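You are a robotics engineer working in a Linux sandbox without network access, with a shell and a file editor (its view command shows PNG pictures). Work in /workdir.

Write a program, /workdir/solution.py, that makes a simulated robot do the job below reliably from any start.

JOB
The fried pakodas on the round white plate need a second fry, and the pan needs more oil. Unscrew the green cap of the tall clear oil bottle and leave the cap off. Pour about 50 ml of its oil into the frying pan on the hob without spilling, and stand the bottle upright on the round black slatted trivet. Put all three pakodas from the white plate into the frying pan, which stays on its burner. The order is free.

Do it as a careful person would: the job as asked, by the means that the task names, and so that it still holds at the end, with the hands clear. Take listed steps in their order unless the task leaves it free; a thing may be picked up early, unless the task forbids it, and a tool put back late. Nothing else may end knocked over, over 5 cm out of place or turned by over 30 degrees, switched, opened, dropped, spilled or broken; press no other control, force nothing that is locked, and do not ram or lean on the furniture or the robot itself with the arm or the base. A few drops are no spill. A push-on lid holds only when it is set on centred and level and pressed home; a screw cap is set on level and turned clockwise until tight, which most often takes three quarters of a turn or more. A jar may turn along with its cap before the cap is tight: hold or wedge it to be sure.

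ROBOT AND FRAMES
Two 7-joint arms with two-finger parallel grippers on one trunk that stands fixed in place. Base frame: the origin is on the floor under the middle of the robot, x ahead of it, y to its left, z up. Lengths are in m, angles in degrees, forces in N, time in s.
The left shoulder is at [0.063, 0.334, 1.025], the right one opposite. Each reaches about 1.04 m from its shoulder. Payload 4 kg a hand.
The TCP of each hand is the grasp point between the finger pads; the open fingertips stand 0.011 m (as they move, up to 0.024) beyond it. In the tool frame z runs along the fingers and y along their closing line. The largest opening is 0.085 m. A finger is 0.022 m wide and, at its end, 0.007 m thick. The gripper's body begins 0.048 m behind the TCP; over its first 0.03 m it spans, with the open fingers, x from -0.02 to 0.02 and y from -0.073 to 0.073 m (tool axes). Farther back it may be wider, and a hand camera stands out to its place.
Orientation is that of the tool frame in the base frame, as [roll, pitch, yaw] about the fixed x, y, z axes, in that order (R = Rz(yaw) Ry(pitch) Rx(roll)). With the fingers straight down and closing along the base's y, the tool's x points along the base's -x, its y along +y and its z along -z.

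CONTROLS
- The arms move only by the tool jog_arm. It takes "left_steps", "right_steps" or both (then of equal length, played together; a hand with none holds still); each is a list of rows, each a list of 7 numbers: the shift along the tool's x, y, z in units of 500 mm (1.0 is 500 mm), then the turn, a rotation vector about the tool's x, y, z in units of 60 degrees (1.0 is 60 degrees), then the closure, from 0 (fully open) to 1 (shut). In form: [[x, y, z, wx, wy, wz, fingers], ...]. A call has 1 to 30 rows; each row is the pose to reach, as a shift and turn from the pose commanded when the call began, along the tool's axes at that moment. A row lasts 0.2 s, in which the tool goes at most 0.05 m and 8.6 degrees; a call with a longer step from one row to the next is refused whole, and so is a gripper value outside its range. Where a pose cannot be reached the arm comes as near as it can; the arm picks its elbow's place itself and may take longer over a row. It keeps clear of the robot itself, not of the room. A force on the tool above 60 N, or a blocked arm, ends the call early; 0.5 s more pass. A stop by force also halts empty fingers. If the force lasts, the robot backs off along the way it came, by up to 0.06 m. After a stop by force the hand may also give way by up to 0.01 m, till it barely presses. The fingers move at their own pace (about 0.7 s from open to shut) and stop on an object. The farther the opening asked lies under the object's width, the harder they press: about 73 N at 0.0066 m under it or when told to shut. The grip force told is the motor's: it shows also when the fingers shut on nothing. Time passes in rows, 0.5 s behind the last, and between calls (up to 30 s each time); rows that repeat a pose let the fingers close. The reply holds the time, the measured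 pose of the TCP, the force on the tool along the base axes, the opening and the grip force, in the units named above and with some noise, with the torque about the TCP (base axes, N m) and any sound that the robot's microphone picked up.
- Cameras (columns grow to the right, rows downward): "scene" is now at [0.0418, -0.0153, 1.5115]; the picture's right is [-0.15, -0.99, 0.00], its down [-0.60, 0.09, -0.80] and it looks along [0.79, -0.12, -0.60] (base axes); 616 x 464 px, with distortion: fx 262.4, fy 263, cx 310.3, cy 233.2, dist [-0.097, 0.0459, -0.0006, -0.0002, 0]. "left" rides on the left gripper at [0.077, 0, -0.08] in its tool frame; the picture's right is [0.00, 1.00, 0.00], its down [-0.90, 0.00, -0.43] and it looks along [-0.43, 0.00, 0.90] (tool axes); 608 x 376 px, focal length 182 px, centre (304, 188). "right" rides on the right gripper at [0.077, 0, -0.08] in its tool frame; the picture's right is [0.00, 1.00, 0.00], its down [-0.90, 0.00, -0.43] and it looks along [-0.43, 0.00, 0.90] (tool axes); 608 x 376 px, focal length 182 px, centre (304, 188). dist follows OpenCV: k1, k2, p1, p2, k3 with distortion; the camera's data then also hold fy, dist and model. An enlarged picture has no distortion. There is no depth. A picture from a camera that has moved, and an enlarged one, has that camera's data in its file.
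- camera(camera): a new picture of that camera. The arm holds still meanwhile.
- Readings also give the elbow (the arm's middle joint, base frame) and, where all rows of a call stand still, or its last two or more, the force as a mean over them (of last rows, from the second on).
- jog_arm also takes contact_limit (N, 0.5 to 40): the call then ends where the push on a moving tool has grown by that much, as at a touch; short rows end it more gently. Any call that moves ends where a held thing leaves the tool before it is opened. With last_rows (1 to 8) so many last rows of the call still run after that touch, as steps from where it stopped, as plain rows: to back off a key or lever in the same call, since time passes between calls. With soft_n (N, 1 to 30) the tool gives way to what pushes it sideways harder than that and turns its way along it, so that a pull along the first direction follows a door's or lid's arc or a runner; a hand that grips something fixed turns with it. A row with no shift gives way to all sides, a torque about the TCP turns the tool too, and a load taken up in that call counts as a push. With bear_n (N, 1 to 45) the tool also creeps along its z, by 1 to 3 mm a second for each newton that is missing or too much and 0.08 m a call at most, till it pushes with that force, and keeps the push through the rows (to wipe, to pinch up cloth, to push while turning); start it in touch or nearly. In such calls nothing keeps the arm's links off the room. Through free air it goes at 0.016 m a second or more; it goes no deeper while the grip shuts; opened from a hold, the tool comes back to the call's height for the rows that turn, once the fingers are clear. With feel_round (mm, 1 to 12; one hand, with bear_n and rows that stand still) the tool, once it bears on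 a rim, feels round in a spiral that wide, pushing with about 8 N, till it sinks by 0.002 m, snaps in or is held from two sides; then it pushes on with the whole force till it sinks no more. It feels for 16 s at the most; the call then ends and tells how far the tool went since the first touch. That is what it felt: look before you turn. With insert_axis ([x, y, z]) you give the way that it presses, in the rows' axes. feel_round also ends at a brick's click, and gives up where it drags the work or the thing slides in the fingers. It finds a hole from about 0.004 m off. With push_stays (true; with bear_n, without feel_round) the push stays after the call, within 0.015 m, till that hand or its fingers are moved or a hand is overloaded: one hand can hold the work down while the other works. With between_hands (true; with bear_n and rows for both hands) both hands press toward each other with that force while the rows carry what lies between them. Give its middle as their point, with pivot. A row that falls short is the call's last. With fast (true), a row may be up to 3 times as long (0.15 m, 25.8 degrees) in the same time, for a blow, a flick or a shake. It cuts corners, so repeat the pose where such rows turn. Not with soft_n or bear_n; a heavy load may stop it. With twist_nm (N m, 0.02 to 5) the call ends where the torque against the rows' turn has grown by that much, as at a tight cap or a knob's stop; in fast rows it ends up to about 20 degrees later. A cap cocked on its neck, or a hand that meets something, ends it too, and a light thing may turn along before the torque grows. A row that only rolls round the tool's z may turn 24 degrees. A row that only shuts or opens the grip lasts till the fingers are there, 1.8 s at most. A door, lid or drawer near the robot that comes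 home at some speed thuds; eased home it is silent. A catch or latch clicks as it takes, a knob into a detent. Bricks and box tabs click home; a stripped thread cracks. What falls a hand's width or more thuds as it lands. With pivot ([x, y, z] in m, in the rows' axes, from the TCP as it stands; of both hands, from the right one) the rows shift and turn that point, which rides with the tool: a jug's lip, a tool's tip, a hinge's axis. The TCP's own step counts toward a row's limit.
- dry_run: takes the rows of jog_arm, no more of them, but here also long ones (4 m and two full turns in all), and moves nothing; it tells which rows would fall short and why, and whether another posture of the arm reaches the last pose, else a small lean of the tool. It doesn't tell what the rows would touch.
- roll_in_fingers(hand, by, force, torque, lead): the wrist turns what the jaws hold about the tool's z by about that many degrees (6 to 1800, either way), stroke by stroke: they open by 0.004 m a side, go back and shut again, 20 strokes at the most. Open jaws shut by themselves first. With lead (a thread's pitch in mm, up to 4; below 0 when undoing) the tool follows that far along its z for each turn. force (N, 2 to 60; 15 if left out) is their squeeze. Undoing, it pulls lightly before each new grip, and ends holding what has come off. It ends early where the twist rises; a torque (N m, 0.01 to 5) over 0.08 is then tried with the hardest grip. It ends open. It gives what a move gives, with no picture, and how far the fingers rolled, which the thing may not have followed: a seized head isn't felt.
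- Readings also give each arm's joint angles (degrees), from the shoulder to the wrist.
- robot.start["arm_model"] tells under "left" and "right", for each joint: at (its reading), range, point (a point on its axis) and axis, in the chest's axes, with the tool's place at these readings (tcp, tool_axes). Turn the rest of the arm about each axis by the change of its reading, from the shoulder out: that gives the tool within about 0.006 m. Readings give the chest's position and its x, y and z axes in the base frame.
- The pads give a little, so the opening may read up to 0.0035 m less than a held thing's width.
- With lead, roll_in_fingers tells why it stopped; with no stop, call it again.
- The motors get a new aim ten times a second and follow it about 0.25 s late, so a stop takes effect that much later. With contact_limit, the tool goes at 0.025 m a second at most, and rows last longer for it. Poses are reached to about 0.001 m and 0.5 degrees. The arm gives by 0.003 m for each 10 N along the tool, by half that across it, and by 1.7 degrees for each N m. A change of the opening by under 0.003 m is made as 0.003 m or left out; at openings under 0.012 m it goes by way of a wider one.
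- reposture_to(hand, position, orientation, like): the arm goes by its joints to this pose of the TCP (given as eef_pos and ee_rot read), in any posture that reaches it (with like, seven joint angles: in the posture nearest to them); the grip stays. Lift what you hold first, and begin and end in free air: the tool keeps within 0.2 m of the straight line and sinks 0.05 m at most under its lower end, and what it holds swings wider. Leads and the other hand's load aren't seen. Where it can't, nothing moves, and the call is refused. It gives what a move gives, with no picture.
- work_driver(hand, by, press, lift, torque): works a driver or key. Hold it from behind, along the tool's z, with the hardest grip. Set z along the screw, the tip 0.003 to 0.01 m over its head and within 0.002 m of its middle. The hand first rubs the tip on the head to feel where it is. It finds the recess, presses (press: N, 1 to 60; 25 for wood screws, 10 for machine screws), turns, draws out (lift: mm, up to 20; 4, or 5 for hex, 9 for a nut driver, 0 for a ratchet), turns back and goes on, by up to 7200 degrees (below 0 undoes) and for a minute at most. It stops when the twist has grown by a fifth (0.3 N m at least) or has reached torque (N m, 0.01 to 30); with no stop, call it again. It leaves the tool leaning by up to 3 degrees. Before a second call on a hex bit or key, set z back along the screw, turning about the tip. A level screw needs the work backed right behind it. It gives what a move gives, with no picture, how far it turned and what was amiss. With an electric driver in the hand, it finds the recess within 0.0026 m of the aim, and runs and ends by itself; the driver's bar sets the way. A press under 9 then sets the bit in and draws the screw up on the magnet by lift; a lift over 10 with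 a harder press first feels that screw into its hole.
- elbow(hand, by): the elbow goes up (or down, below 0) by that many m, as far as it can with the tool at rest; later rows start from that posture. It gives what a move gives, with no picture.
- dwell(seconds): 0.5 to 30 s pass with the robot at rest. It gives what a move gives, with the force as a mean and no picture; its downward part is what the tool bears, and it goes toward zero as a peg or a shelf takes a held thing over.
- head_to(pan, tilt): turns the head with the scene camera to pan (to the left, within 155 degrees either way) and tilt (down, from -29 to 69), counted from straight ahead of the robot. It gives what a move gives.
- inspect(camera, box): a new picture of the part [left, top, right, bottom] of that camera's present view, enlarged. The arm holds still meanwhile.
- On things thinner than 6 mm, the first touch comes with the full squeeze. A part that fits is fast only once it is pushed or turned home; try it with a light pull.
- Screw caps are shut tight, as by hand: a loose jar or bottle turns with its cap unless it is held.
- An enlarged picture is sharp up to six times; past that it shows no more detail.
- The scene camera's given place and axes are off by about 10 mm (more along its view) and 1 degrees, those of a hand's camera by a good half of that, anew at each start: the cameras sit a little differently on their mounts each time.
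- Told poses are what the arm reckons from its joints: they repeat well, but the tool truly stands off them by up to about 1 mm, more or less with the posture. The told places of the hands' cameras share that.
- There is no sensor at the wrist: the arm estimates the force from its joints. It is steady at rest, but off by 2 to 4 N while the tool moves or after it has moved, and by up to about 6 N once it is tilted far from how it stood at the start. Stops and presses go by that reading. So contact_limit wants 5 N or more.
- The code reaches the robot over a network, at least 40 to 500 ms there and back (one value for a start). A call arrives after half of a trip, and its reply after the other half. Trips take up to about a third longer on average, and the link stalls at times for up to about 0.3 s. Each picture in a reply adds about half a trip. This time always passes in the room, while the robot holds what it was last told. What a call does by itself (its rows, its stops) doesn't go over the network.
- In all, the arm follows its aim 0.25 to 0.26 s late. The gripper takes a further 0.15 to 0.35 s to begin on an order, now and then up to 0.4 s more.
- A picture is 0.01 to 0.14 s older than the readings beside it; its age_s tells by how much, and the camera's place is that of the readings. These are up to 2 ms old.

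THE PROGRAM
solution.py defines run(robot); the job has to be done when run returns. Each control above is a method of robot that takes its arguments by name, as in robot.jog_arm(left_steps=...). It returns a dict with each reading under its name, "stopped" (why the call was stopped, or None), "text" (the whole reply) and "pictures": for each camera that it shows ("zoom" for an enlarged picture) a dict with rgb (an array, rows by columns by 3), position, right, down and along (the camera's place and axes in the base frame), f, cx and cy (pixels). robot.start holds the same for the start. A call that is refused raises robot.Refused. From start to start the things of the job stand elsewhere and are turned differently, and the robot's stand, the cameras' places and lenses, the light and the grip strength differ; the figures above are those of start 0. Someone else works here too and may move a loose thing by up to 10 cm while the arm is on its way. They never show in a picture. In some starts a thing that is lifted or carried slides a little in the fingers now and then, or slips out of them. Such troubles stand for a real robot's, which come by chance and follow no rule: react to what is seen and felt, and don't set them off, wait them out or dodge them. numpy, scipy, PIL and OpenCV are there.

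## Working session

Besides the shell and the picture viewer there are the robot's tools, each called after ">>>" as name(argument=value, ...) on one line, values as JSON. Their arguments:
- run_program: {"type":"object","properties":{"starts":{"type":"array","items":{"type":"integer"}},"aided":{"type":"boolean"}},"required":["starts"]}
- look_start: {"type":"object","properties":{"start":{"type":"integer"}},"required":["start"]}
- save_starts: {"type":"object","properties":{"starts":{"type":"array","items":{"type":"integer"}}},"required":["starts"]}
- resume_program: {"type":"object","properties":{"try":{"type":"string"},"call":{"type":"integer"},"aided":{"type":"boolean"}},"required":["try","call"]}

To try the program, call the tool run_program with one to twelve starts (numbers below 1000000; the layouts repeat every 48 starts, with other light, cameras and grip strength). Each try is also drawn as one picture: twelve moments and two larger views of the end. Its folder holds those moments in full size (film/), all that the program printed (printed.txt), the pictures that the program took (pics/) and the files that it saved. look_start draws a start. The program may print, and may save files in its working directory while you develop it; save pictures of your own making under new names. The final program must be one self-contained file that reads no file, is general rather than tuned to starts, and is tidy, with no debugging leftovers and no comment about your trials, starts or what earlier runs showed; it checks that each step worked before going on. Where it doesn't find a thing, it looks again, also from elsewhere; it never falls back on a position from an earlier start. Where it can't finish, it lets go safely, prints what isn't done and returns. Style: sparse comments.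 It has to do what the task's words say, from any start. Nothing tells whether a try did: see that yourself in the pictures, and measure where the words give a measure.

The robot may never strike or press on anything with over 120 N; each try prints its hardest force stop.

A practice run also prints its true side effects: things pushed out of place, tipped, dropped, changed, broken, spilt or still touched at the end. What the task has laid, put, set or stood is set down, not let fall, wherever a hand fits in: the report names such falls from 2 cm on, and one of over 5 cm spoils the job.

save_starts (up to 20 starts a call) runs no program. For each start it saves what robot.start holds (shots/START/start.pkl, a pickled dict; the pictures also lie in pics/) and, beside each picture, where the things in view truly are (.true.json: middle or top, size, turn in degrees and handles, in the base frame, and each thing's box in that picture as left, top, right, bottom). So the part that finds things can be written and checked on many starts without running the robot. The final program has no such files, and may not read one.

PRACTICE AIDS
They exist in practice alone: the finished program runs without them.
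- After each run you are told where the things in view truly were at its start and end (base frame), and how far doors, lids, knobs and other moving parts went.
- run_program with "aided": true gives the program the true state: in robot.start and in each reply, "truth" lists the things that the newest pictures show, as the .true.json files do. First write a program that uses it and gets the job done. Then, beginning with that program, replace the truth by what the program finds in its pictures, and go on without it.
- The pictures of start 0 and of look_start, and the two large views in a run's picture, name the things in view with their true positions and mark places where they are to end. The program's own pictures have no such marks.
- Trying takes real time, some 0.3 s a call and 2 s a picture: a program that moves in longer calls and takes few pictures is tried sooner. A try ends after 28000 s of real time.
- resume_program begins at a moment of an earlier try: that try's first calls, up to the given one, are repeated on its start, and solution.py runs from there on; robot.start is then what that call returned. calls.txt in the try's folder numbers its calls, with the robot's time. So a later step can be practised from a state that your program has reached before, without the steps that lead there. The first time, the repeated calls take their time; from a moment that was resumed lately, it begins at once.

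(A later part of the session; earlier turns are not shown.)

```bash
cd /workdir/dev; cat b_see.py
```

```text
# ---------------------------------------------------------------- pictures

def project(pic, points):
    d = np.asarray(points, float) - pic['position']
    z = np.maximum(d @ pic['along'], 1e-3)
    x, y = d @ pic['right'] / z, d @ pic['down'] / z
    if pic.get('dist') is not None:
        k1, k2, p1, p2, k3 = pic['dist']
        r = x * x + y * y
        s = 1 + r * (k1 + r * (k2 + r * k3))
        x, y = x * s + 2 * p1 * x * y + p2 * (r + 2 * x * x), y * s + p1 * (r + 2 * y * y) + 2 * p2 * x * y
    return np.stack([pic['cx'] + pic['f'] * x, pic['cy'] + pic.get('fy', pic['f']) * y], -1)


def rays(pic, pixels):
    xy = (np.asarray(pixels, float) - [pic['cx'], pic['cy']]) / [pic['f'], pic.get('fy', pic['f'])]
    if pic.get('dist') is not None:
        xy = cv2.undistortPoints(xy.reshape(-1, 1, 2), np.eye(3), np.array(pic['dist'], float)).reshape(xy.shape)
    return unit(xy[..., :1] * pic['right'] + xy[..., 1:] * pic['down'] + pic['along'])


def on_level(pic, pixels, z):
    d = rays(pic, pixels)
    return pic['position'] + d * (z - pic['position'][2]) / d[..., 2:]


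def sample(pic, points):
    """The colours at a grid of points in the room, and which of the points lie in the picture."""
    uv = (project(pic, points) - 0.5).astype(np.float32)
    h, w = pic['rgb'].shape[:2]
    seen = (unit(points - pic['position']) @ pic['along'] > 0.35) & (uv >= 0).all(-1) & (uv <= [w - 1, h - 1]).all(-1)
    uv[~seen] = 0
    rgb = cv2.remap(pic['rgb'].astype(np.float32), uv[..., 0], uv[..., 1], cv2.INTER_LINEAR)
    return rgb * seen[..., None], seen


def clear_of_hand(pic, points):
    """False where a hand camera's own open fingers can hide these points."""
    d = points - pic['position']
    z = np.maximum(d @ pic['along'], 1e-3)
    return d @ pic['down'] / z < np.where(np.abs(d @ pic['right'] / z) < 0.2, 0.5, 0.08)


class Plan:
    """A picture redrawn as seen from straight above, true to scale at height z."""

    def __init__(self, pic, z, area, cell=0.002):
        x, y = np.meshgrid(np.arange(area[0], area[1], cell), np.arange(area[2], area[3], cell), indexing='ij')
        self.points = np.stack([x, y, np.full_like(x, z)], -1)
        self.cell = cell
        self.rgb, self.seen = sample(pic, self.points)
        self.grey = self.rgb.mean(-1)

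    def offsets(self, radius):
        n = int(radius / self.cell) + 1
        g = np.arange(-n, n + 1) * self.cell
        return np.meshgrid(g, g, indexing='ij')

    def ring(self, inner, outer):
        r = np.hypot(*self.offsets(outer))
        return np.clip((outer - r) / self.cell + 0.5, 0, 1) * np.clip((r - inner) / self.cell + 0.5, 0, 1)

    def mean_over(self, image, inner, outer):
        k = self.ring(inner, outer)
        return correlate(image, k / k.sum())

    def peak(self, score, least):
        i, j = np.unravel_index(np.argmax(score), score.shape)
        if not score[i, j] >= least:
            return None
        near = np.s_[max(i - 2, 0):i + 3, max(j - 2, 0):j + 3]
        weight = np.clip(score[near] - 0.85 * score[i, j], 0, None)[..., None]
        return (self.points[near] * weight).sum((0, 1)) / weight.sum()


def correlate(image, kernel):
    return cv2.filter2D(image.astype(np.float32), -1, kernel.astype(np.float32), borderType=cv2.BORDER_CONSTANT)


def morph(mask, operation, size):
    return cv2.morphologyEx(mask.astype(np.uint8), operation, cv2.getStructuringElement(cv2.MORPH_ELLIPSE, (size, size)))


def blobs(mask):
    """The convex outline and the pixel count of each patch that is wholly in the picture."""
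    count, labels, stats, _ = cv2.connectedComponentsWithStats(mask.astype(np.uint8))
    h, w = mask.shape
    for k in range(1, count):
        x, y, dx, dy, filled = stats[k]
        if filled >= 6 and x > 0 and y > 0 and x + dx < w and y + dy < h:
            rows, cols = np.nonzero(labels[y:y + dy, x:x + dx] == k)
            corners = [np.c_[cols + x + i, rows + y + j] for i in (0.15, 0.85) for j in (0.15, 0.85)]
            yield cv2.convexHull(np.vstack(corners).astype(np.float32))[:, 0], filled


def middle(outline):
    m = cv2.moments(cv2.convexHull(outline.astype(np.float32)))
    return np.array([m['m10'], m['m01']]) / m['m00'], m['m00']


def yellowness(rgb):
    return (np.minimum(rgb[..., 0], rgb[..., 1]) - rgb[..., 2]) / (rgb.max(-1) + 30)


def greenness(rgb):
    r, g, b = np.moveaxis(rgb, -1, 0)
    return (g - np.maximum(r, 0.2 * r + 0.8 * b)) / (g + 20)


# ---------------------------------------------------------------- hand camera mounts

def remounted(pic, error):
    """The picture with its camera shifted (m) and turned (rad) by error, in the camera's own axes."""
    u, _, v = np.linalg.svd(np.column_stack([pic['right'], pic['down'], pic['along']]))
    right, down, along = (u @ v @ Rot.from_rotvec(error[3:]).as_matrix()).T
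    return dict(pic, position=pic['position'] + u @ v @ error[:3], right=right, down=down, along=along)


def shared_points(a, b):
    """The pixels of the same spots on the worktop in two pictures of a hand camera."""
    plans = [Plan(p, COUNTER + 0.01, around((a['position'] + b['position']) / 2, 0.5)) for p in (a, b)]
    mask = np.logical_and.reduce([plan.seen & clear_of_hand(p, plan.points) for plan, p in zip(plans, (a, b))])
    images = []
    for plan in plans:
        g = cv2.GaussianBlur(np.log(plan.grey + 20), (0, 0), 1)
        images.append(np.clip(128 + 120 * (g - cv2.GaussianBlur(g, (0, 0), 10)), 0, 255).astype(np.uint8))
    first = cv2.goodFeaturesToTrack(images[0], 150, 0.01, 8, mask=morph(mask, cv2.MORPH_ERODE, 17), blockSize=7)
    if first is None:
        return np.zeros((0, 2)), np.zeros((0, 2))
    second, ok, _ = cv2.calcOpticalFlowPyrLK(*images, first, None, winSize=(15, 15), maxLevel=3)
    back, ok_back, _ = cv2.calcOpticalFlowPyrLK(*images[::-1], second, None, winSize=(15, 15), maxLevel=3)
    good = (ok & ok_back).ravel().astype(bool) & (np.linalg.norm(back - first, axis=-1).ravel() < 0.3)
    origin, cell = plans[0].points[0, 0], plans[0].cell
    return [project(p, origin + np.c_[q[good, 0, ::-1], np.zeros(good.sum())] * cell) for p, q in ((a, first), (b, second))]


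def mount_error(pics):
    """How a hand camera truly sits: such that its rays to the same spots meet."""
    pairs = [(i, j, *shared_points(pics[i], pics[j])) for i in range(len(pics)) for j in range(i)]
    likely = np.r_[[0.004] * 3, [0.007] * 3]

    def misses(x):
        fixed = [remounted(p, x * likely) for p in pics]
        out = [0.3 * x]
        for i, j, u, v in pairs:
            across = np.cross(fixed[j]['position'] - fixed[i]['position'], rays(fixed[i], u))
            out.append(np.sum(unit(across) * rays(fixed[j], v), -1) / 0.002)
        return np.concatenate(out)

    x = np.zeros(6)
    for loss in ('soft_l1', 'cauchy'):
        x = least_squares(misses, x, loss=loss, bounds=(-4, 4)).x
    return x * likely


# ---------------------------------------------------------------- finding things

def find_trivet(pic, area=WORKTOP):
    plan = Plan(pic, TRIVET_TOP, area)
    g = np.log(plan.grey + 15)
    g = np.clip(g - cv2.GaussianBlur(g, (0, 0), 8), -0.5, 0.5)
    radius = TRIVET_RADIUS - 0.002
    disc = plan.ring(-1, radius)
    x, y = plan.offsets(radius)
    best = np.zeros_like(g)
    for a in np.radians(np.arange(0, 180, 4)):
        k = np.where(np.hypot(x, y) > radius - 0.007, 1, np.cos(2 * np.pi * (x * np.cos(a) + y * np.sin(a)) / SLAT_PITCH))
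        k = disc * (k - (k * disc).sum() / disc.sum())
        best = np.maximum(best, correlate(g, k / np.sqrt((k * k).sum() * disc.sum())))
    return plan.peak(best / np.sqrt(np.maximum(plan.mean_over(g * g, -1, radius), 1e-3)), 0.55)


def find_pan(pic, area=HOB):
    plan = Plan(pic, PAN_RIM, area)
    g = np.log(plan.grey + 15)
    ridge = np.clip((g - cv2.morphologyEx(g, cv2.MORPH_OPEN, np.ones((9, 9), np.uint8))) / 0.4, 0, 1)
    rim = plan.mean_over(ridge, PAN_RADIUS - 0.002, PAN_RADIUS + 0.002) - plan.mean_over(ridge, 0.07, PAN_RADIUS - 0.01)
    return plan.peak(rim, 0.4)


def find_plate(pic, area=WORKTOP):
    plan = Plan(pic, PLATE_RIM, area)
    white = np.clip((plan.rgb.min(-1) - 90) / 60, 0, 1)
    inside = plan.mean_over(white, PLATE_RADIUS - 0.015, PLATE_RADIUS)
    return plan.peak(inside - plan.mean_over(white, PLATE_RADIUS, PLATE_RADIUS + 0.015), 0.6)


def find_green(pic, top, bottom, area):
    """Where a green cylinder as wide as the cap stands that reaches from bottom to top: its top's middle."""
    circle = np.array([heading(a) for a in range(0, 360, 10)]) * CAP_RADIUS
    half = (top - bottom) / 2
    shape = np.vstack([circle, circle * 0.96 - 2 * half * UP])
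    green = greenness(cv2.GaussianBlur(pic['rgb'].astype(np.float32), (0, 0), 0.8)) > 0.1
    best, found = 0.5, None
    for outline, _ in blobs(morph(green, cv2.MORPH_CLOSE, 5)):
        centre, size = middle(outline)
        p = on_level(pic, centre, top - half)
        if (p - pic['position']) @ pic['along'] < 0.05 or not (area[0] < p[0] < area[1] and area[2] < p[1] < area[3]):
            continue
        guess = p + half * UP
        for _ in range(3):
            expected, expected_size = middle(project(pic, guess + shape))
            guess = guess + p - on_level(pic, expected, p[2])
        if abs(np.log(size / expected_size)) < best:
            best, found = abs(np.log(size / expected_size)), guess
    return found


def find_cap(pic, area=WORKTOP):
    return find_green(pic, COUNTER + CAP_TOP, COUNTER + CAP_TOP - 0.025, area)


def label_fit(pic, rim_of, spans):
    """The best fit of the top edge of the bottle's label, which rim_of(x) gives as its middle and axes.

    Each part of x is sought within its span (reach, step). Returns x and the share of the edge that is seen.
    """
    a = np.radians(np.arange(2, 360, 4))
    section = np.c_[np.cos(a), np.sin(a), 0 * a]
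    section *= 0.0402 / np.linalg.norm(section, 3.2, axis=1, keepdims=True)
    rgb = cv2.GaussianBlur(pic['rgb'].astype(np.float32), (0, 0), 1)
    yellow = np.minimum(rgb[..., 0], rgb[..., 1]) - rgb[..., 2]

    def contrast(x, gap):
        middle, axes = rim_of(x)
        uv = project(pic, middle + (section + [[-gap * UP], [gap * UP]]) @ axes.T).astype(np.float32) - 0.5
        below, above = cv2.remap(yellow, uv[..., 0], uv[..., 1], cv2.INTER_LINEAR)
        return np.tanh((below - above) / 30).mean()

    reach, step = np.array(spans, float).T
    grid = sorted(product(*(np.arange(-r, r + s / 2, s) for r, s in zip(reach, step))), key=lambda x: -contrast(x, 0.002))
    fits = [minimize(lambda u: -contrast(u * step, 0.001), x / step, method='Nelder-Mead',
                     options={'initial_simplex': x / step + np.vstack([0 * step, 0.6 * np.eye(len(x))]), 'xatol': 0.02})
            for x in grid[:6]]
    best = min(fits, key=lambda fit: fit.fun)
    return best.x * step, -best.fun


def find_facing(pic, foot):
    """Which way the sides of the standing bottle face (degrees), or None."""
    ahead = unit(at_height(foot - pic['position'], 0))

    def rim_of(x):
        return foot + (LABEL_TOP + x[1]) * UP + x[2] * np.cross(UP, ahead) + x[3] * ahead, turn(UP, x[0])

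    x, seen = label_fit(pic, rim_of, [(45, 7.5), (0.008, 0.002), (0.005, 0.0025), (0.006, 0.003)])
    log(' label', x * [1, 1000, 1000, 1000], round(seen, 2))  #DEV
    return x[0] if seen > 0.45 else None


def breadth(outline, yaw):
    return np.ptp(outline @ heading(yaw)[:2])


def find_pakodas(pic, z, area):
    """The middle and outline of each golden lump of a pakoda's size, taken to lie at height z."""
    plan = Plan(pic, z, area, 0.001)
    gold = (yellowness(cv2.GaussianBlur(plan.rgb, (0, 0), 1.2)) > 0.09) & (plan.grey > 70)
    gold = morph(morph(gold, cv2.MORPH_CLOSE, 7), cv2.MORPH_OPEN, 13)
    nearest_core = cv2.distanceTransformWithLabels(1 - morph(gold, cv2.MORPH_ERODE, 25), cv2.DIST_L2, 3)[1]
    found = []
    for outline, filled in blobs(gold & (morph(nearest_core, cv2.MORPH_GRADIENT, 3) == 0)):
        outline = outline[:, ::-1] - 0.5
        widths = [breadth(outline, yaw) for yaw in range(0, 180, 15)]
        if 20 < min(widths) and max(widths) < 60 and filled > 0.55 * min(widths) * max(widths):
            origin = plan.points[0, 0]
            found.append((origin + np.r_[middle(outline)[0], 0] * plan.cell, origin[:2] + outline * plan.cell))
    return found


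def bare_worktop(pics, bottle, trivet):
    """Points on the worktop, and how far the bare surface reaches round each."""
    plans = [Plan(p, COUNTER, WORKTOP, 0.005) for p in pics]
    points = plans[0].points
    beside = (apart(points, bottle) > 0.06) & (apart(points, bottle) < 0.15)
    dark, seen = [], []
    for pic, plan in zip(pics, plans):
        seen.append(plan.seen & clear_of_hand(pic, points))
        grey = cv2.medianBlur(plan.grey, 3)
        dark.append(seen[-1] & (grey < 1.6 * np.percentile(grey[seen[-1] & beside], 30) + 12)
                    if (seen[-1] & beside).sum() > 100 else seen[-1] & False)
    share = np.sum(dark, (0, 2)) / np.maximum(np.sum(seen, (0, 2)), 1)
    front_edge = np.argmax(share[2:] - share[:-2]) + 1
    bare = (np.any(dark, 0) | (apart(points, bottle) < 0.06)) & (apart(points, trivet) > TRIVET_RADIUS)
    bare[:front_edge + 1] = False
    log('front edge', points[front_edge, 0, 0])  #DEV
    labels = cv2.connectedComponents(morph(bare, cv2.MORPH_OPEN, 7))[1]
    bare = labels == np.argmax(np.bincount(labels.ravel(), labels.ravel() > 0))
    room = cv2.distanceTransform(np.pad(bare, 1).astype(np.uint8), cv2.DIST_L2, 5)[1:-1, 1:-1] * plans[0].cell
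    return points[::2, ::2].reshape(-1, 3), room[::2, ::2].ravel()
```

```bash
cd /workdir/dev; cat c_arm.py
```

```text
# ---------------------------------------------------------------- the robot

class Link:
    def __init__(self, robot):
        self.robot = robot
        self.now = robot.start
        self.truth = {}  #DEV
        self.note_truth(robot.start)  #DEV

    def note_truth(self, reply):  #DEV
        for name in {t['name'] for t in reply.get('truth') or []}:  #DEV
            self.truth[name] = [t for t in reply['truth'] if t['name'] == name and 'centre' in t] or self.truth.get(name)  #DEV

    def call(self, name, **args):
        reply = getattr(self.robot, name)(**args)
        if 'left_eef_pos' in reply:
            self.now = reply
        self.count = getattr(self, 'count', 0) + 1  #DEV
        self.note_truth(reply)  #DEV
        odd = {k: v for k, v in reply.items() if not k.startswith(('left_', 'right_', 'chest', 'head', 'left joints', 'right joints', 'stopped', 'taken', 'enlarged')) and k not in ('t', 'text', 'pictures', 'truth') and 'times' not in k}  #DEV
        if odd or reply.get('stopped'): log('   !', name, str(reply.get('stopped'))[:150], odd)  #DEV
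        return reply

    def picture(self, camera):
        return self.call('camera', camera=camera)['pictures'][camera]


class Arm:
    def __init__(self, link, hand):
        start = link.robot.start
        self.link, self.hand = link, hand
        self.chain = Chain(start['arm_model'][hand], np.array(start['chest position']), start['chest axes'])
        self.asked = OPEN
        self.mount = np.zeros(6)

    def reading(self, name):
        return self.link.now[f'{self.hand}_{name}']

    @property
    def pos(self):
        return np.array(self.reading('eef_pos'))

    @property
    def axes(self):
        return Rot.from_euler('xyz', self.reading('ee_rot'), degrees=True).as_matrix()

    @property
    def width(self):
        return self.reading('grip_width')

    @property
    def squeeze(self):
        return self.reading('gripper_force')

    def yaw_to(self, p):
        return bearing(p - self.chain.shoulder)

    def reaches(self, pos, R):
        return self.chain.posture(pos, R) is not None

    def go(self, pos, R):
        """Through free air to this pose, with the elbow up."""
        like = self.chain.posture(pos, R)
        if like is None:
            raise Unfinished(f'the {self.hand} hand cannot reach {np.round(pos, 2)}')
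        yaw = bearing(R[:, 0]) if abs(R[2, 0]) < 0.9999 else bearing(R[:, 1]) - 90
        rest = turn(UP, -yaw) @ R
        angles = np.degrees([np.arctan2(-rest[1, 2], rest[1, 1]), np.arctan2(-rest[2, 0], rest[0, 0])]).tolist() + [float(yaw)]
        try:
            self.link.call('reposture_to', hand=self.hand, position=pos.tolist(), orientation=angles, like=like.tolist())
        except self.link.robot.Refused as why:
            log('   ! refused', why, pos, like)  #DEV
            self.move(pos, R)
        if np.linalg.norm(self.pos - pos) > 0.02:
            raise Unfinished(f'the {self.hand} hand did not get to {np.round(pos, 2)}')

    def play(self, poses, **options):
        """Run through the poses, one a row. False if the call was stopped."""
        for i in range(0, len(poses), 30):
            p0, R0 = self.pos, self.axes
            rows = [(R0.T @ (p - p0) / 0.5).tolist() + (Rot.from_matrix(R0.T @ R).as_rotvec(degrees=True) / 60).tolist()
                    + [float(1 - self.asked / OPEN)] for p, R in poses[i:i + 30]]
            if self.link.call('jog_arm', **{self.hand + '_steps': rows}, **options)['stopped']:
                return False
        return True

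    def move(self, pos=None, R=None, step=0.03, angle=6.0, **options):
        """In a straight line, by at most step metres and angle degrees a row."""
        p0, R0 = self.pos, self.axes
        shift = np.zeros(3) if pos is None else pos - p0
        swing = np.zeros(3) if R is None else Rot.from_matrix(R0.T @ R).as_rotvec()
        n = int(np.ceil(max(np.linalg.norm(shift) / step, np.degrees(np.linalg.norm(swing)) / angle, 1)))
        shares = np.arange(1, n + 1) / n
        if n > 2 and 'contact_limit' not in options:
            shares = np.cumsum([0.35, 0.65] + [1] * (n - 2) + [0.65, 0.35]) / n
        return self.play([(p0 + s * shift, R0 @ Rot.from_rotvec(s * swing).as_matrix()) for s in shares], **options)

    def settle(self, pos, R):
        for _ in range(2):
            if np.linalg.norm(self.pos - pos) > 0.0008 or Rot.from_matrix(self.axes.T @ R).magnitude() > 0.008:
                self.move(pos, R, step=0.01, angle=3)

    def feel_to(self, pos, R=None, step=0.005, limit=7):
        """Slowly toward pos. False if something is in the way."""
        return self.move(pos, R, step=step, contact_limit=limit) or np.linalg.norm(self.pos - pos) < 0.002

    def set_down(self, z):
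        """Lower what is held till it stands, which is expected with the TCP at z. False if it meets nothing."""
        for _ in range(3):
            before = self.pos[2]
            if self.move(at_height(self.pos, z - 0.012), step=0.002, contact_limit=7):
                return False
            if self.pos[2] < z + 0.002 or before - self.pos[2] < 0.002:
                break
        return True

    def grip(self, width):
        self.asked = min(width, OPEN)
        self.link.call('jog_arm', **{self.hand + '_steps': [[0.0] * 6 + [float(1 - self.asked / OPEN)]] * 4})

    def unwind(self):
        """Roll the wrist back to the middle of its range."""
        sense = np.sign(self.chain.axis[6] @ self.chain.axes[:, 2])
        self.move(self.pos, self.axes @ turn(UP, -sense * np.clip(self.reading('joint angles')[6], -170, 170)), angle=8.4)

    def look(self):
        return remounted(self.link.picture(self.hand), self.mount)

    def zoom(self, pic, point, half):
        """A new, enlarged picture of what lies within half metres of this point in pic."""
        h, w = pic['rgb'].shape[:2]
        dy = float(np.clip(half * pic['f'] / max((point - pic['position']) @ pic['along'], 0.05), h / 12, h / 2))
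        dx = dy * w / h
        u, v = np.clip(project(pic, point), [dx, dy], [w - dx, h - dy])
        reply = self.link.call('inspect', camera=self.hand, box=[int(u - dx), int(v - dy), int(u + dx), int(v + dy)])
        return remounted(reply['pictures']['zoom'], self.mount)

    def calibrate(self, place, toward):
        """Look down from this place with the hand turned several ways; returns the pictures."""
        yaw = self.yaw_to(place)
        side = np.sign(self.chain.at[6]) * -np.sign(self.chain.axis[6, 2])
        poses = [(place, tool_axes(yaw, 90, side * roll)) for roll in (135, 70, 0, -70)]
        poses.append((place + 0.13 * heading(toward), tool_axes(toward, 58)))
        pics = []
        for pos, R in poses:
            self.go(pos, R)
            pics.append(self.link.picture(self.hand))
        self.mount = mount_error(pics)
        log(self.hand, 'mount', self.mount * 1000)  #DEV
        return [remounted(p, self.mount) for p in pics]
```

```bash
cd /workdir/dev; cat d_job.py; cat e9.py
```

```text
# ---------------------------------------------------------------- the job

PAN_SLOTS = ((0.018, -0.03), (0.018, 0.03), (-0.035, 0.0))
CAP_GRIP = COUNTER + CAP_TOP - CAP_HEIGHT + fingertip(2 * CAP_RADIUS)
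BODY_GRIP, BODY_DEPTH = 0.1, 0.002
LIP = np.array([BOTTLE_HEIGHT - BODY_GRIP, MOUTH_RADIUS, -BODY_DEPTH])
LEFT_POST, RIGHT_POST = np.array([0.45, 0.25, 1.16]), np.array([0.42, -0.42, 1.235])
SIDE_POST = np.array([0.5, 0.0, 1.08])
POUR_YAW = -10
CAMERA_OFFSET = 0.077
GRIP_STEP = 0.0034
TOUCH, PINCH, BODY_SQUEEZE = 0.9, 2.5, 34.0
DATA = []
OIL_WANTED, OIL_WEIGHT = 50.0, 0.92 * 9.81e-3


class Job:
    def __init__(self, robot):
        self.link = Link(robot)
        self.left, self.right = Arm(self.link, 'left'), Arm(self.link, 'right')
        self.pan = self.plate = self.trivet = self.cap = None
        self.in_pan = []

    def check(self, tag, name, p, offset=(0, 0)):  #DEV
        ts = self.link.truth.get(name)  #DEV
        if p is None or not ts: return log(tag, p)  #DEV
        t = min(ts, key=lambda t: apart(t['centre'], p))  #DEV
        log(tag, p, 'err mm', ((p - t['centre'])[:2] - offset) * 1000, 'true', t['centre'], t.get('yaw'), t.get('tilt'))  #DEV

    def search(self, what, find, pics):
        """Find a thing in these pictures, else with the head turned several ways."""
        for pic in pics:
            found = find(pic)
            if found is not None:
                return found
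        for pan, tilt in ((-5, 42), (-35, 48), (25, 48), (-5, 62)):
            self.link.call('head_to', pan=pan, tilt=tilt)
            found = find(self.link.picture('scene'))
            if found is not None:
                return found
        raise Unfinished(f'the {what} is not to be seen')

    def survey(self):
        self.link.call('head_to', pan=-5, tilt=42)
        self.right_views = self.right.calibrate(RIGHT_POST, 25)
        self.right.go(RIGHT_POST, tool_axes(self.right.yaw_to(RIGHT_POST), 90))
        left_views = self.left.calibrate(LEFT_POST, -35)
        self.pan = self.search('pan', find_pan, left_views[::-1] + self.right_views[::-1])
        self.plate = self.search('white plate', find_plate, left_views)
        self.trivet = self.search('trivet', find_trivet, left_views[::-1] + self.right_views)
        self.check('pan', 'frying pan', self.pan, (0.034, 0.076)); self.check('plate', 'side plate', self.plate); self.check('trivet', 'trivet', self.trivet)  #DEV

    # -- pakodas

    def move_pakodas(self):
        for _ in range(9):
            lumps = self.pakodas_on_plate()
            if not lumps and len(self.in_pan) < 3:
                lumps = self.stray_pakodas()
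            if not lumps:
                break
            if self.pick_pakoda(lumps):
                self.place_pakoda()
        if lumps or len(self.in_pan) < 3:
            raise Unfinished(f'{len(self.in_pan)} of the 3 pakodas are seen in the pan')

    def pakodas_on_plate(self):
        arm = self.left
        arm.move(at_height(self.plate, 1.05), tool_axes(arm.yaw_to(self.plate), 90), step=0.045, angle=8)
        pic = arm.look()
        self.plate = self.search('white plate', find_plate, [pic])
        lumps = [p for p, _ in find_pakodas(pic, PLATE_FLOOR + PAKODA_HALF, around(self.plate, 0.13))]
        log('lumps', len(lumps))  #DEV
        return [p for p in lumps if apart(p, self.plate) < PLATE_RADIUS]

    def stray_pakodas(self):
        """Pakodas that lie beside the way from the plate to the pan."""
        arm = self.left
        way = self.plate + np.linspace(0, 1, 20)[:, None] * (self.pan - self.plate)
        for p, pitch in ((way[0], 90), (way[8], 70)):
            arm.move(at_height(p, 1.1), tool_axes(bearing(self.pan - self.plate), pitch))
            found = [p for p, _ in find_pakodas(arm.look(), COUNTER + PAKODA_HALF, around(way[8], 0.4))
                     if apart(way, p).min() < 0.22 and apart(p, self.pan) > PAN_RADIUS + 0.02]
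            log('strays', found)  #DEV
            if found:
                return found
        self.count_in_pan(arm)
        return []

    def sight_pakoda(self, lump, within):
        found = [f for f in find_pakodas(self.left.look(), lump[2], around(lump, 0.07)) if apart(f[0], lump) < within]
        self.check(' sight', 'pakoda', found[0][0] if found else None)  #DEV
        return min(found, key=lambda f: apart(f[0], lump), default=None)

    def closing_yaw(self, lump, outlines, others):
        """The turn of the hand that shuts across the narrow side with the fingers clear of the other pakodas."""
        def cost(yaw):
            fingers = [lump + s * 0.028 * heading(yaw + 90) for s in (-1, 1)]
            crowding = sum(max(0, 0.033 - apart(f, o)) for f in fingers for o in others)
            return np.mean([breadth(o, yaw + a) for o in outlines for a in (80, 90, 100)]) + crowding

        return min(self.left.yaw_to(lump) + np.arange(-88, 89, 4), key=cost)

    def pick_pakoda(self, lumps):
        arm = self.left
        lump, *others = sorted(lumps, key=lambda p: apart(p, self.pan))
        # Seen from straight above with the hand turned both ways, the camera's own offset cancels.
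        sights = []
        for roll in (88, -88):
            R = tool_axes(arm.yaw_to(lump), 90, roll)
            arm.move(lump + 0.08 * UP - CAMERA_OFFSET * R[:, 0], R, angle=8.4)
            sights.append(self.sight_pakoda(lump, 0.025))
        if None in sights or apart(sights[0][0], sights[1][0]) > 0.02:
            return False
        (first, second), outlines = zip(*sights)
        lump = (first + second) / 2
        yaw = self.closing_yaw(lump, outlines, others)
        width = np.mean([breadth(o, yaw + 90) for o in outlines])
        self.check(' lump yaw %.0f width %.4f' % (yaw, width), 'pakoda', lump)  #DEV
        if self.reach_round(lump, tool_axes(yaw, 90), width) and self.pinch(width):
            self.held_at = arm.axes.T @ (lump - arm.pos) * [1, 0, 1]
            if arm.move(arm.pos + 0.012 * UP, step=0.005) and arm.squeeze > PINCH / 3:
                return True
            log(' lost', arm.width, arm.squeeze)  #DEV
        arm.grip(arm.width + 0.006)
        arm.move(at_height(arm.pos, lump[2] + 0.07))
        arm.grip(OPEN)
        return False

    def reach_round(self, lump, R, width):
        """Lower the fingers on both sides of the pakoda, right down to what it lies on."""
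        arm = self.left
        floor = lump[2] - PAKODA_HALF
        arm.asked = width + 0.02
        arm.move(lump + 0.042 * UP, R, angle=8.4)
        sight = self.sight_pakoda(lump, 0.012)
        if sight is None:
            return False
        arm.feel_to(at_height(lump, floor + 0.008 + fingertip(arm.asked)), R, step=0.003, limit=6)
        if self.sight_pakoda(sight[0], 0.007) is None:
            return False
        arm.asked = width + 0.008
        arm.feel_to(at_height(lump, floor - 0.003 + fingertip(arm.asked)), R, step=0.0012, limit=5)
        log(' touch %.4f' % (arm.pos[2] - fingertip(arm.width)), [apart(arm.pos + s * (arm.width / 2 + 0.004) * R[:, 1], self.plate) for s in (-1, 1)], arm.reading('wrist_force'), (arm.pos - lump) * 1000)  #DEV
        arm.move(at_height(lump, arm.pos[2] + 0.002), R)
        return arm.pos[2] - fingertip(arm.width) < lump[2]

    def pinch(self, width):
        """Find the pakoda's width by the lightest touch, and only then squeeze."""
        arm = self.left
        asked, touches = width + 0.001, 0
        while asked > 0.02:
            arm.grip(max(arm.width, arm.asked) + 0.004)
            arm.grip(asked)
            log('  grip %.4f' % asked, arm.width, arm.squeeze)  #DEV
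            touches = touches + 1 if arm.squeeze >= TOUCH else 0
            if touches == 2:
                arm.grip(asked - GRIP_STEP)
                log('  firm %.4f' % arm.asked, arm.width, arm.squeeze)  #DEV
                for _ in range(4):  #DEV
                    if arm.squeeze < 2: break  #DEV
                    arm.grip(asked + 0.006); arm.grip(asked - GRIP_STEP); log('  firm %.4f' % arm.asked, arm.width, arm.squeeze)  #DEV
                return arm.squeeze >= PINCH
            if not touches:
                asked -= 0.0007
        return False

    def pan_poses(self):
        """The hand's pose for setting a pakoda on the next free place in the pan."""
        arm = self.left
        yaw = arm.yaw_to(self.pan)
        slots = [at_height(self.pan, PAN_FLOOR + 0.019) + a * heading(yaw) + b * heading(yaw + 90) for a, b in PAN_SLOTS]
        slot = max(slots, key=lambda s: min([0.04] + [apart(s, p) for p in self.in_pan]))
        for pitch in range(75, 29, -3):
            R = tool_axes(yaw, pitch)
            pos = slot - R @ self.held_at
            if arm.reaches(pos, R) and arm.reaches(pos + 0.06 * UP, R):
                return pos, R
        raise Unfinished('the pan is out of reach')

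    def place_pakoda(self):
        arm = self.left
        pos, R = self.pan_poses()
        back = -unit(at_height(R[:, 2], 0))
        held = (arm.move(at_height(arm.pos, PAN_RIM + 0.03), step=0.015)
                and arm.move(pos + 0.06 * UP + 0.04 * back, R, step=0.025, angle=5) and arm.squeeze > 0.7)
        log(' over pan', held, arm.width, arm.squeeze, arm.reading('joint angles'))  #DEV
        if held:
            pan = find_pan(arm.look(), around(self.pan, 0.25))
            self.check(' pan', 'frying pan', pan, (0.034, 0.076))  #DEV
            if pan is not None and apart(pan, self.pan) > 0.008:
                self.pan = pan
                pos, R = self.pan_poses()
            arm.move(pos + 0.035 * UP, R, step=0.015)
            arm.feel_to(pos, R, limit=6)
            arm.look(); log(' release', arm.pos - pos, arm.squeeze, [t['foot_top_z'] for t in self.link.truth.get('pakoda') or []])  #DEV
            arm.grip(arm.width + 0.01)
        arm.move(arm.pos + 0.05 * UP, step=0.015)
        arm.asked = OPEN
        arm.move(pos + 0.11 * UP + 0.09 * back, R)
        self.count_in_pan(arm)

    def count_in_pan(self, arm):
        pic = arm.zoom(arm.look(), self.pan, 0.12)
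        pan = find_pan(pic, around(self.pan, 0.15))
        self.pan = self.pan if pan is None else pan
        self.in_pan = [p for p, _ in find_pakodas(pic, PAN_FLOOR + 0.016, around(self.pan, 0.11)) if apart(p, self.pan) < 0.085]
        log('in pan', [(p - self.pan)[:2] * 1000 for p in self.in_pan], [(t['foot_top_z'], t['tilt']) for t in self.link.truth.get('pakoda') or []])  #DEV

    # -- getting hold of the bottle

    def cap_axes(self, cap):
        """The steepest way for the right hand to come at the cap."""
        grasp = at_height(cap, CAP_GRIP)
        for pitch in range(90, 44, -5):
            R = tool_axes(self.right.yaw_to(cap), pitch)
            if self.right.reaches(grasp, R) and self.right.reaches(grasp + 0.05 * UP, R):
                return R
        raise Unfinished('the bottle is out of reach')

    def side_yaw(self, foot):
        """The direction from which the left hand best takes a bottle that stands here, or None."""
        for yaw in (-70, -60, -80, -90, -50, -100, -110, -120):
            R = tool_axes(yaw, 0)
            grasp = foot + BODY_GRIP * UP
            back = grasp - 0.12 * R[:, 2] + 0.07 * UP
            if self.left.reaches(grasp, R) and self.left.reaches(back, R) and (back - 0.31 * R[:, 2])[0] > 0.22:
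                return yaw
        return None

    def fit_to_open(self, p):
        reach = apart(p, self.right.chain.shoulder)
        return 0.26 < reach < 0.48 and self.side_yaw(at_height(p, COUNTER)) is not None

    def sight_cap(self):
        arm = self.right
        pic = arm.look()
        cap = find_cap(pic)
        return None if cap is None else find_cap(arm.zoom(pic, cap - 0.012 * UP, 0.04), around(cap, 0.03))

    def grip_cap(self):
        """Shut the right hand on the cap of the standing bottle."""
        arm = self.right
        for _ in range(5):
            R = self.cap_axes(self.cap)
            over = at_height(self.cap, CAP_GRIP + 0.05)
            arm.move(at_height(arm.pos, max(arm.pos[2], over[2])))
            arm.move(over, R)
            sights = []
            for roll in (88, -88):
                arm.move(over, R @ turn(UP, roll), angle=8.4)
                sights.append(self.sight_cap())
                self.check(' cap', 'lid', sights[-1])  #DEV
            arm.move(over, R, angle=8.4)
            last = self.sight_cap()
            self.check(' cap', 'lid', last)  #DEV
            if last is None:
                arm.move(RIGHT_POST, tool_axes(arm.yaw_to(RIGHT_POST), 90))
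                self.cap = self.search('green cap', find_cap, [arm.look()])
                continue
            if any(s is None or apart(s, last) > 0.012 for s in sights) or apart(last, self.cap) > 0.025:
                self.cap = last
                continue
            self.cap = np.mean(sights, 0)
            grasp = at_height(self.cap, CAP_GRIP) - 0.012 * at_height(R[:, 2], 0)
            arm.move(grasp + 0.035 * UP, R)
            if arm.feel_to(grasp, R):
                last = self.sight_cap()
                self.check(' cap down', 'lid', last)  #DEV
                if last is not None and apart(last, self.cap) < 0.006:
                    arm.settle(grasp, R)
                    arm.grip(0)
                    log(' cap grip', arm.width, arm.squeeze, R[2, 2])  #DEV
                    if abs(arm.width - 2 * CAP_RADIUS) < 0.005:
                        return
                    arm.grip(OPEN)
        raise Unfinished('the right hand got no hold of the cap')

    def bring_bottle_near(self):
        """Leave the right hand upright on the cap, with the bottle where both hands can work on it."""
        arm = self.right
        self.cap = self.search('green cap', find_cap, [arm.look()] + self.right_views)
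        self.check('cap', 'lid', self.cap)  #DEV
        for _ in range(4):
            self.grip_cap()
            if arm.axes[2, 2] < -0.999 and self.fit_to_open(self.cap):
                return
            self.trivet = self.search('trivet', find_trivet, [arm.look()])
            points, room = bare_worktop(self.right_views + [arm.look()], self.cap, self.trivet)
            points = points[(room > 0.055) & (apart(points, arm.chain.shoulder) < 0.455)]
            spot = next((p for p in points[np.argsort(apart(points, self.cap))][:150] if self.fit_to_open(p)), None)
            if spot is None:
                raise Unfinished('there is no free place to open the bottle')
            shift = at_height(spot - self.cap, 0)
            log('carry', self.cap, 'to', spot)  #DEV
            clear = apart(self.cap + np.linspace(0, 1, 20)[:, None] * shift, self.trivet).min() > TRIVET_RADIUS + 0.05
            start = arm.pos
            lift = (0.012 if clear else 0.035) * UP
            if arm.move(start + lift, step=0.005) and arm.move(start + lift + shift, step=0.012):
                arm.set_down(start[2])
            self.cap = self.cap + at_height(arm.pos - start, 0)
            log(' set', arm.pos - start)  #DEV
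            arm.grip(OPEN)
            arm.move(arm.pos + 0.05 * UP, step=0.015)
        raise Unfinished('the bottle could not be brought within reach of both hands')

    def grip_body(self):
        """Turn the bottle by its cap till a flat side faces the left hand, and shut that hand on it."""
        left, right = self.left, self.right
        foot = at_height(right.pos, COUNTER)
        yaw = self.side_yaw(foot)
        R = tool_axes(yaw, 0)
        grasp = foot + BODY_GRIP * UP + BODY_DEPTH * R[:, 2]
        left.go(SIDE_POST, tool_axes(-80, 0))
        left.move(grasp - 0.12 * R[:, 2] + 0.07 * UP, R)
        for _ in range(5):
            facing = find_facing(left.zoom(left.look(), foot + 0.09 * UP, 0.075), foot)
            log('facing', facing, self.link.truth.get('sunflower oil bottle'), foot)  #DEV
            skew = 20 if facing is None else wrap(yaw - facing, 90)
            if abs(skew) < 2.5:
                break
            right.move(right.pos, turn(UP, skew) @ right.axes, angle=4)
        else:
            raise Unfinished('the bottle could not be turned square to the left hand')
        left.move(grasp - 0.06 * R[:, 2], R, step=0.02)
        left.settle(grasp - 0.06 * R[:, 2], R)
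        if not left.feel_to(grasp, R):
            raise Unfinished('the left hand does not fit round the bottle')
        for asked in (0.076, 0.075, 0.074, 0.073):
            left.grip(OPEN)
            left.grip(asked)
            log('body', asked, left.width, left.squeeze)  #DEV
            if left.squeeze > BODY_SQUEEZE:
                break
        self.in_hand('gripped')  #DEV

    def in_hand(self, tag):  #DEV
        arm = self.left; pic = arm.look(); t = (self.link.truth.get('sunflower oil bottle') or [None])[0]  #DEV
        DATA.append(dict(tag='hand', when=tag, pic=pic, pos=arm.pos, R=arm.axes, truth=t))  #DEV
        log('in hand', tag, arm.width, arm.squeeze, t and (arm.axes.T @ (t['centre'] - arm.pos) * 1000, t['tilt'], t['yaw']))  #DEV

    # -- the cap

    def take_cap_off(self):
        arm = self.right
        start = arm.pos
        for _ in range(3):
            reply = self.link.call('roll_in_fingers', hand='right', by=-720, force=40, torque=2.0, lead=-3)
            log('roll', arm.pos - start, arm.width, arm.squeeze, self.left.width, self.left.squeeze, arm.reading('joint angles'))  #DEV
            if 'come off' in reply['text']:
                break
        arm.asked = 0
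        if not arm.feel_to(start + 0.04 * UP, limit=12) or abs(arm.width - 2 * CAP_RADIUS) > 0.005:
            raise Unfinished('the cap did not come off')
        self.in_hand('opened')  #DEV
        self.cap_place = at_height(start, COUNTER + fingertip(2 * CAP_RADIUS))
        arm.unwind()
        aside = arm.pos + 0.19 * heading(-100)
        arm.move(aside, tool_axes(arm.yaw_to(aside), 70))

    def put_cap_down(self):
        """On the place where the bottle stood."""
        arm, down = self.right, self.cap_place
        R = tool_axes(arm.yaw_to(down), 90)
        arm.move(down + 0.2 * UP, R)
        arm.move(down + 0.015 * UP, R)
        if np.linalg.norm(arm.pos - down) > 0.025 or not arm.set_down(down[2]):
            raise Unfinished('the cap could not be put down')
        arm.look(); log('cap down', arm.pos - down, arm.width, self.link.truth.get('lid'))  #DEV
        arm.grip(0.06)
        arm.move(down + 0.2 * UP, R)
        arm.asked = OPEN
        arm.move(RIGHT_POST, tool_axes(35, 60))

    # -- pouring

    def pour_pose(self, tilt):
        """The left hand's pose with the bottle's lip over the pan, as low as is safe at this tilt."""
        R = tool_axes(POUR_YAW, 0, tilt)
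        along = np.linspace(0, BOTTLE_HEIGHT, 28)
        side = np.c_[along - BODY_GRIP, np.interp(along, [0.19, 0.245], [BOTTLE_HALF, CAP_RADIUS]), 0 * along]
        hand = [[x, y, z] for x in (-0.015, 0.015) for y, z in ((0.05, 0.01), (0.075, -0.04))]
        rim = (np.vstack([side, hand]) - LIP) @ R.T
        target = self.pan + 0.012 * heading(POUR_YAW + 90)
        floor = np.interp(apart(target + rim, self.pan), [PAN_RADIUS + 0.02, PAN_RADIUS + 0.06], [PAN_RIM, GRATE])
        return at_height(target, (floor - rim[:, 2]).max() + np.interp(tilt, [0, 60], [0.055, 0.025])) - R @ LIP, R

    def tilt_to(self, start, end, rate=4.0):
        n = int(np.ceil(abs(end - start) / rate))
        return self.left.play([self.pour_pose(a) for a in np.linspace(start, end, n + 1)[1:]])

    def carry_to_pan(self):
        arm = self.left
        pos, R = self.pour_pose(0)
        arm.move(arm.pos + 0.02 * UP, step=0.006)
        arm.move(at_height(arm.pos, pos[2]), step=0.015)
        arm.move(pos, R, step=0.02, angle=3)
        self.in_hand('at pan')  #DEV

    def weigh(self):
        """The time and the upward force on the resting left hand, in ml of oil."""
        reply = self.link.call('dwell', seconds=0.8)
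        return reply['t'] - 0.9, reply['left_mean force'][2] / OIL_WEIGHT

    def pour(self):
        arm = self.left
        def shot(tag):
            n = self.link.call('inspect', camera='left', box=[205, 90, 448, 240])
            DATA.append(dict(tag=tag, t=self.link.now['t'], pic=n['pictures']['zoom'], pos=arm.pos, R=arm.axes, mount=arm.mount, truth=self.link.truth.get('sunflower oil bottle'), width=arm.width, tilt=tilt))
        def weigh():
            s = self.weigh()
            DATA.append(dict(tag='w', t=s[0], ml=s[1], R=arm.axes, moment=arm.reading('moment')))
            return s
        def step(tilt):
            t0 = self.link.now['t']
            arm.play([self.pour_pose(tilt)])
            DATA.append(dict(tag='step', t0=t0, t=self.link.now['t'], tilt=tilt))
        tilt = 72
        self.tilt_to(0, tilt)
        shot('dry'); self.in_hand('tilted')
        tilts = [tilt]
        total = 0
        while tilt < 94.5:
            tilt += 4.0 if tilt < 79 else 1.5
            tilts.append(tilt)
            step(tilt)
            shot('dry')
            samples = [weigh(), weigh()]
            rate = lambda: (samples[-1][1] - samples[max(-3, -len(samples))][1]) / (samples[-1][0] - samples[max(-3, -len(samples))][0])
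            got = lambda: samples[-1][1] - samples[0][1]
            while rate() > (1.0 if len(samples) < 3 else 2.2) and total + got() + 3.4 * rate() < OIL_WANTED:
                shot('wet')
                samples.append(weigh())
            wet = len(samples) > 2 and got() > 3 or total > 0
            if wet:
                total += got() + 1.2 * max(0, (samples[1][1] - samples[0][1]) / (samples[1][0] - samples[0][0]))
            shot('dry')
            log('tilt %.1f %.2f total %.1f' % (tilt, np.degrees(np.arccos(arm.axes[2, 0])), total), np.round(np.array(samples) - samples[0], 1).tolist())
            if total + 2.2 * rate() >= OIL_WANTED - 4:
                break
        back = tilts[-5]
        self.tilt_to(tilt, back - 4, 6); tilt = back; step(tilt); shot('after')
        self.right.zoom(self.right.look(), self.pan + 0.06 * UP, 0.16); shot('after'); self.in_hand('poured')
        self.tilt_to(back, 0, 6)
        self.in_hand('upright')

    # -- the trivet

    def stand_bottle(self):
        arm, eye = self.left, self.right
        self.trivet = self.search('trivet', find_trivet, [eye.look()])
        self.check('trivet', 'trivet', self.trivet)  #DEV
        yaw = self.side_yaw(self.trivet)
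        if yaw is None:
            raise Unfinished('the trivet is out of reach')
        R = tool_axes(yaw, 0)
        down = self.trivet + BODY_GRIP * UP + BODY_DEPTH * R[:, 2]
        arm.move(at_height(down, arm.pos[2]), R, step=0.02, angle=3)
        arm.move(down + 0.03 * UP, R, step=0.015)
        arm.settle(down + 0.03 * UP, R)
        self.in_hand('hover')  #DEV
        self.check('hover trivet', 'trivet', find_trivet(eye.zoom(eye.look(), self.trivet, 0.17), around(self.trivet, 0.22)))  #DEV
        if not arm.set_down(down[2]):
            raise Unfinished('the bottle found no footing on the trivet')
        log('stood', arm.pos - down); self.in_hand('stood')  #DEV
        arm.grip(OPEN)
        arm.move(arm.pos - 0.07 * R[:, 2], step=0.006)
        arm.move(down - 0.15 * R[:, 2] + 0.04 * UP, R)
        DATA.append(dict(tag='end', pic=arm.look(), eye=eye.look(), trivet=self.trivet, truth=self.link.truth.get('sunflower oil bottle'))); log('end', self.link.truth.get('sunflower oil bottle'), self.trivet)  #DEV


def run(robot):
    import traceback, pickle
    job = Job(robot); _JOB.append(job)
    job.survey()
    try:
        job.move_pakodas()
    except Exception:
        log(traceback.format_exc())
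    try:
        job.left.go(LEFT_POST, tool_axes(-12, 90))
        job.bring_bottle_near()
        job.grip_body()
        job.take_cap_off()
        job.carry_to_pan()
        job.put_cap_down()
        job.pour()
        job.stand_bottle()
    except Exception:
        log(traceback.format_exc())
        if not hasattr(robot, 'S'): print('FAILED')
        else: raise
    if not hasattr(robot, 'S'): pickle.dump(DATA, open('pour.pkl', 'wb'))
```

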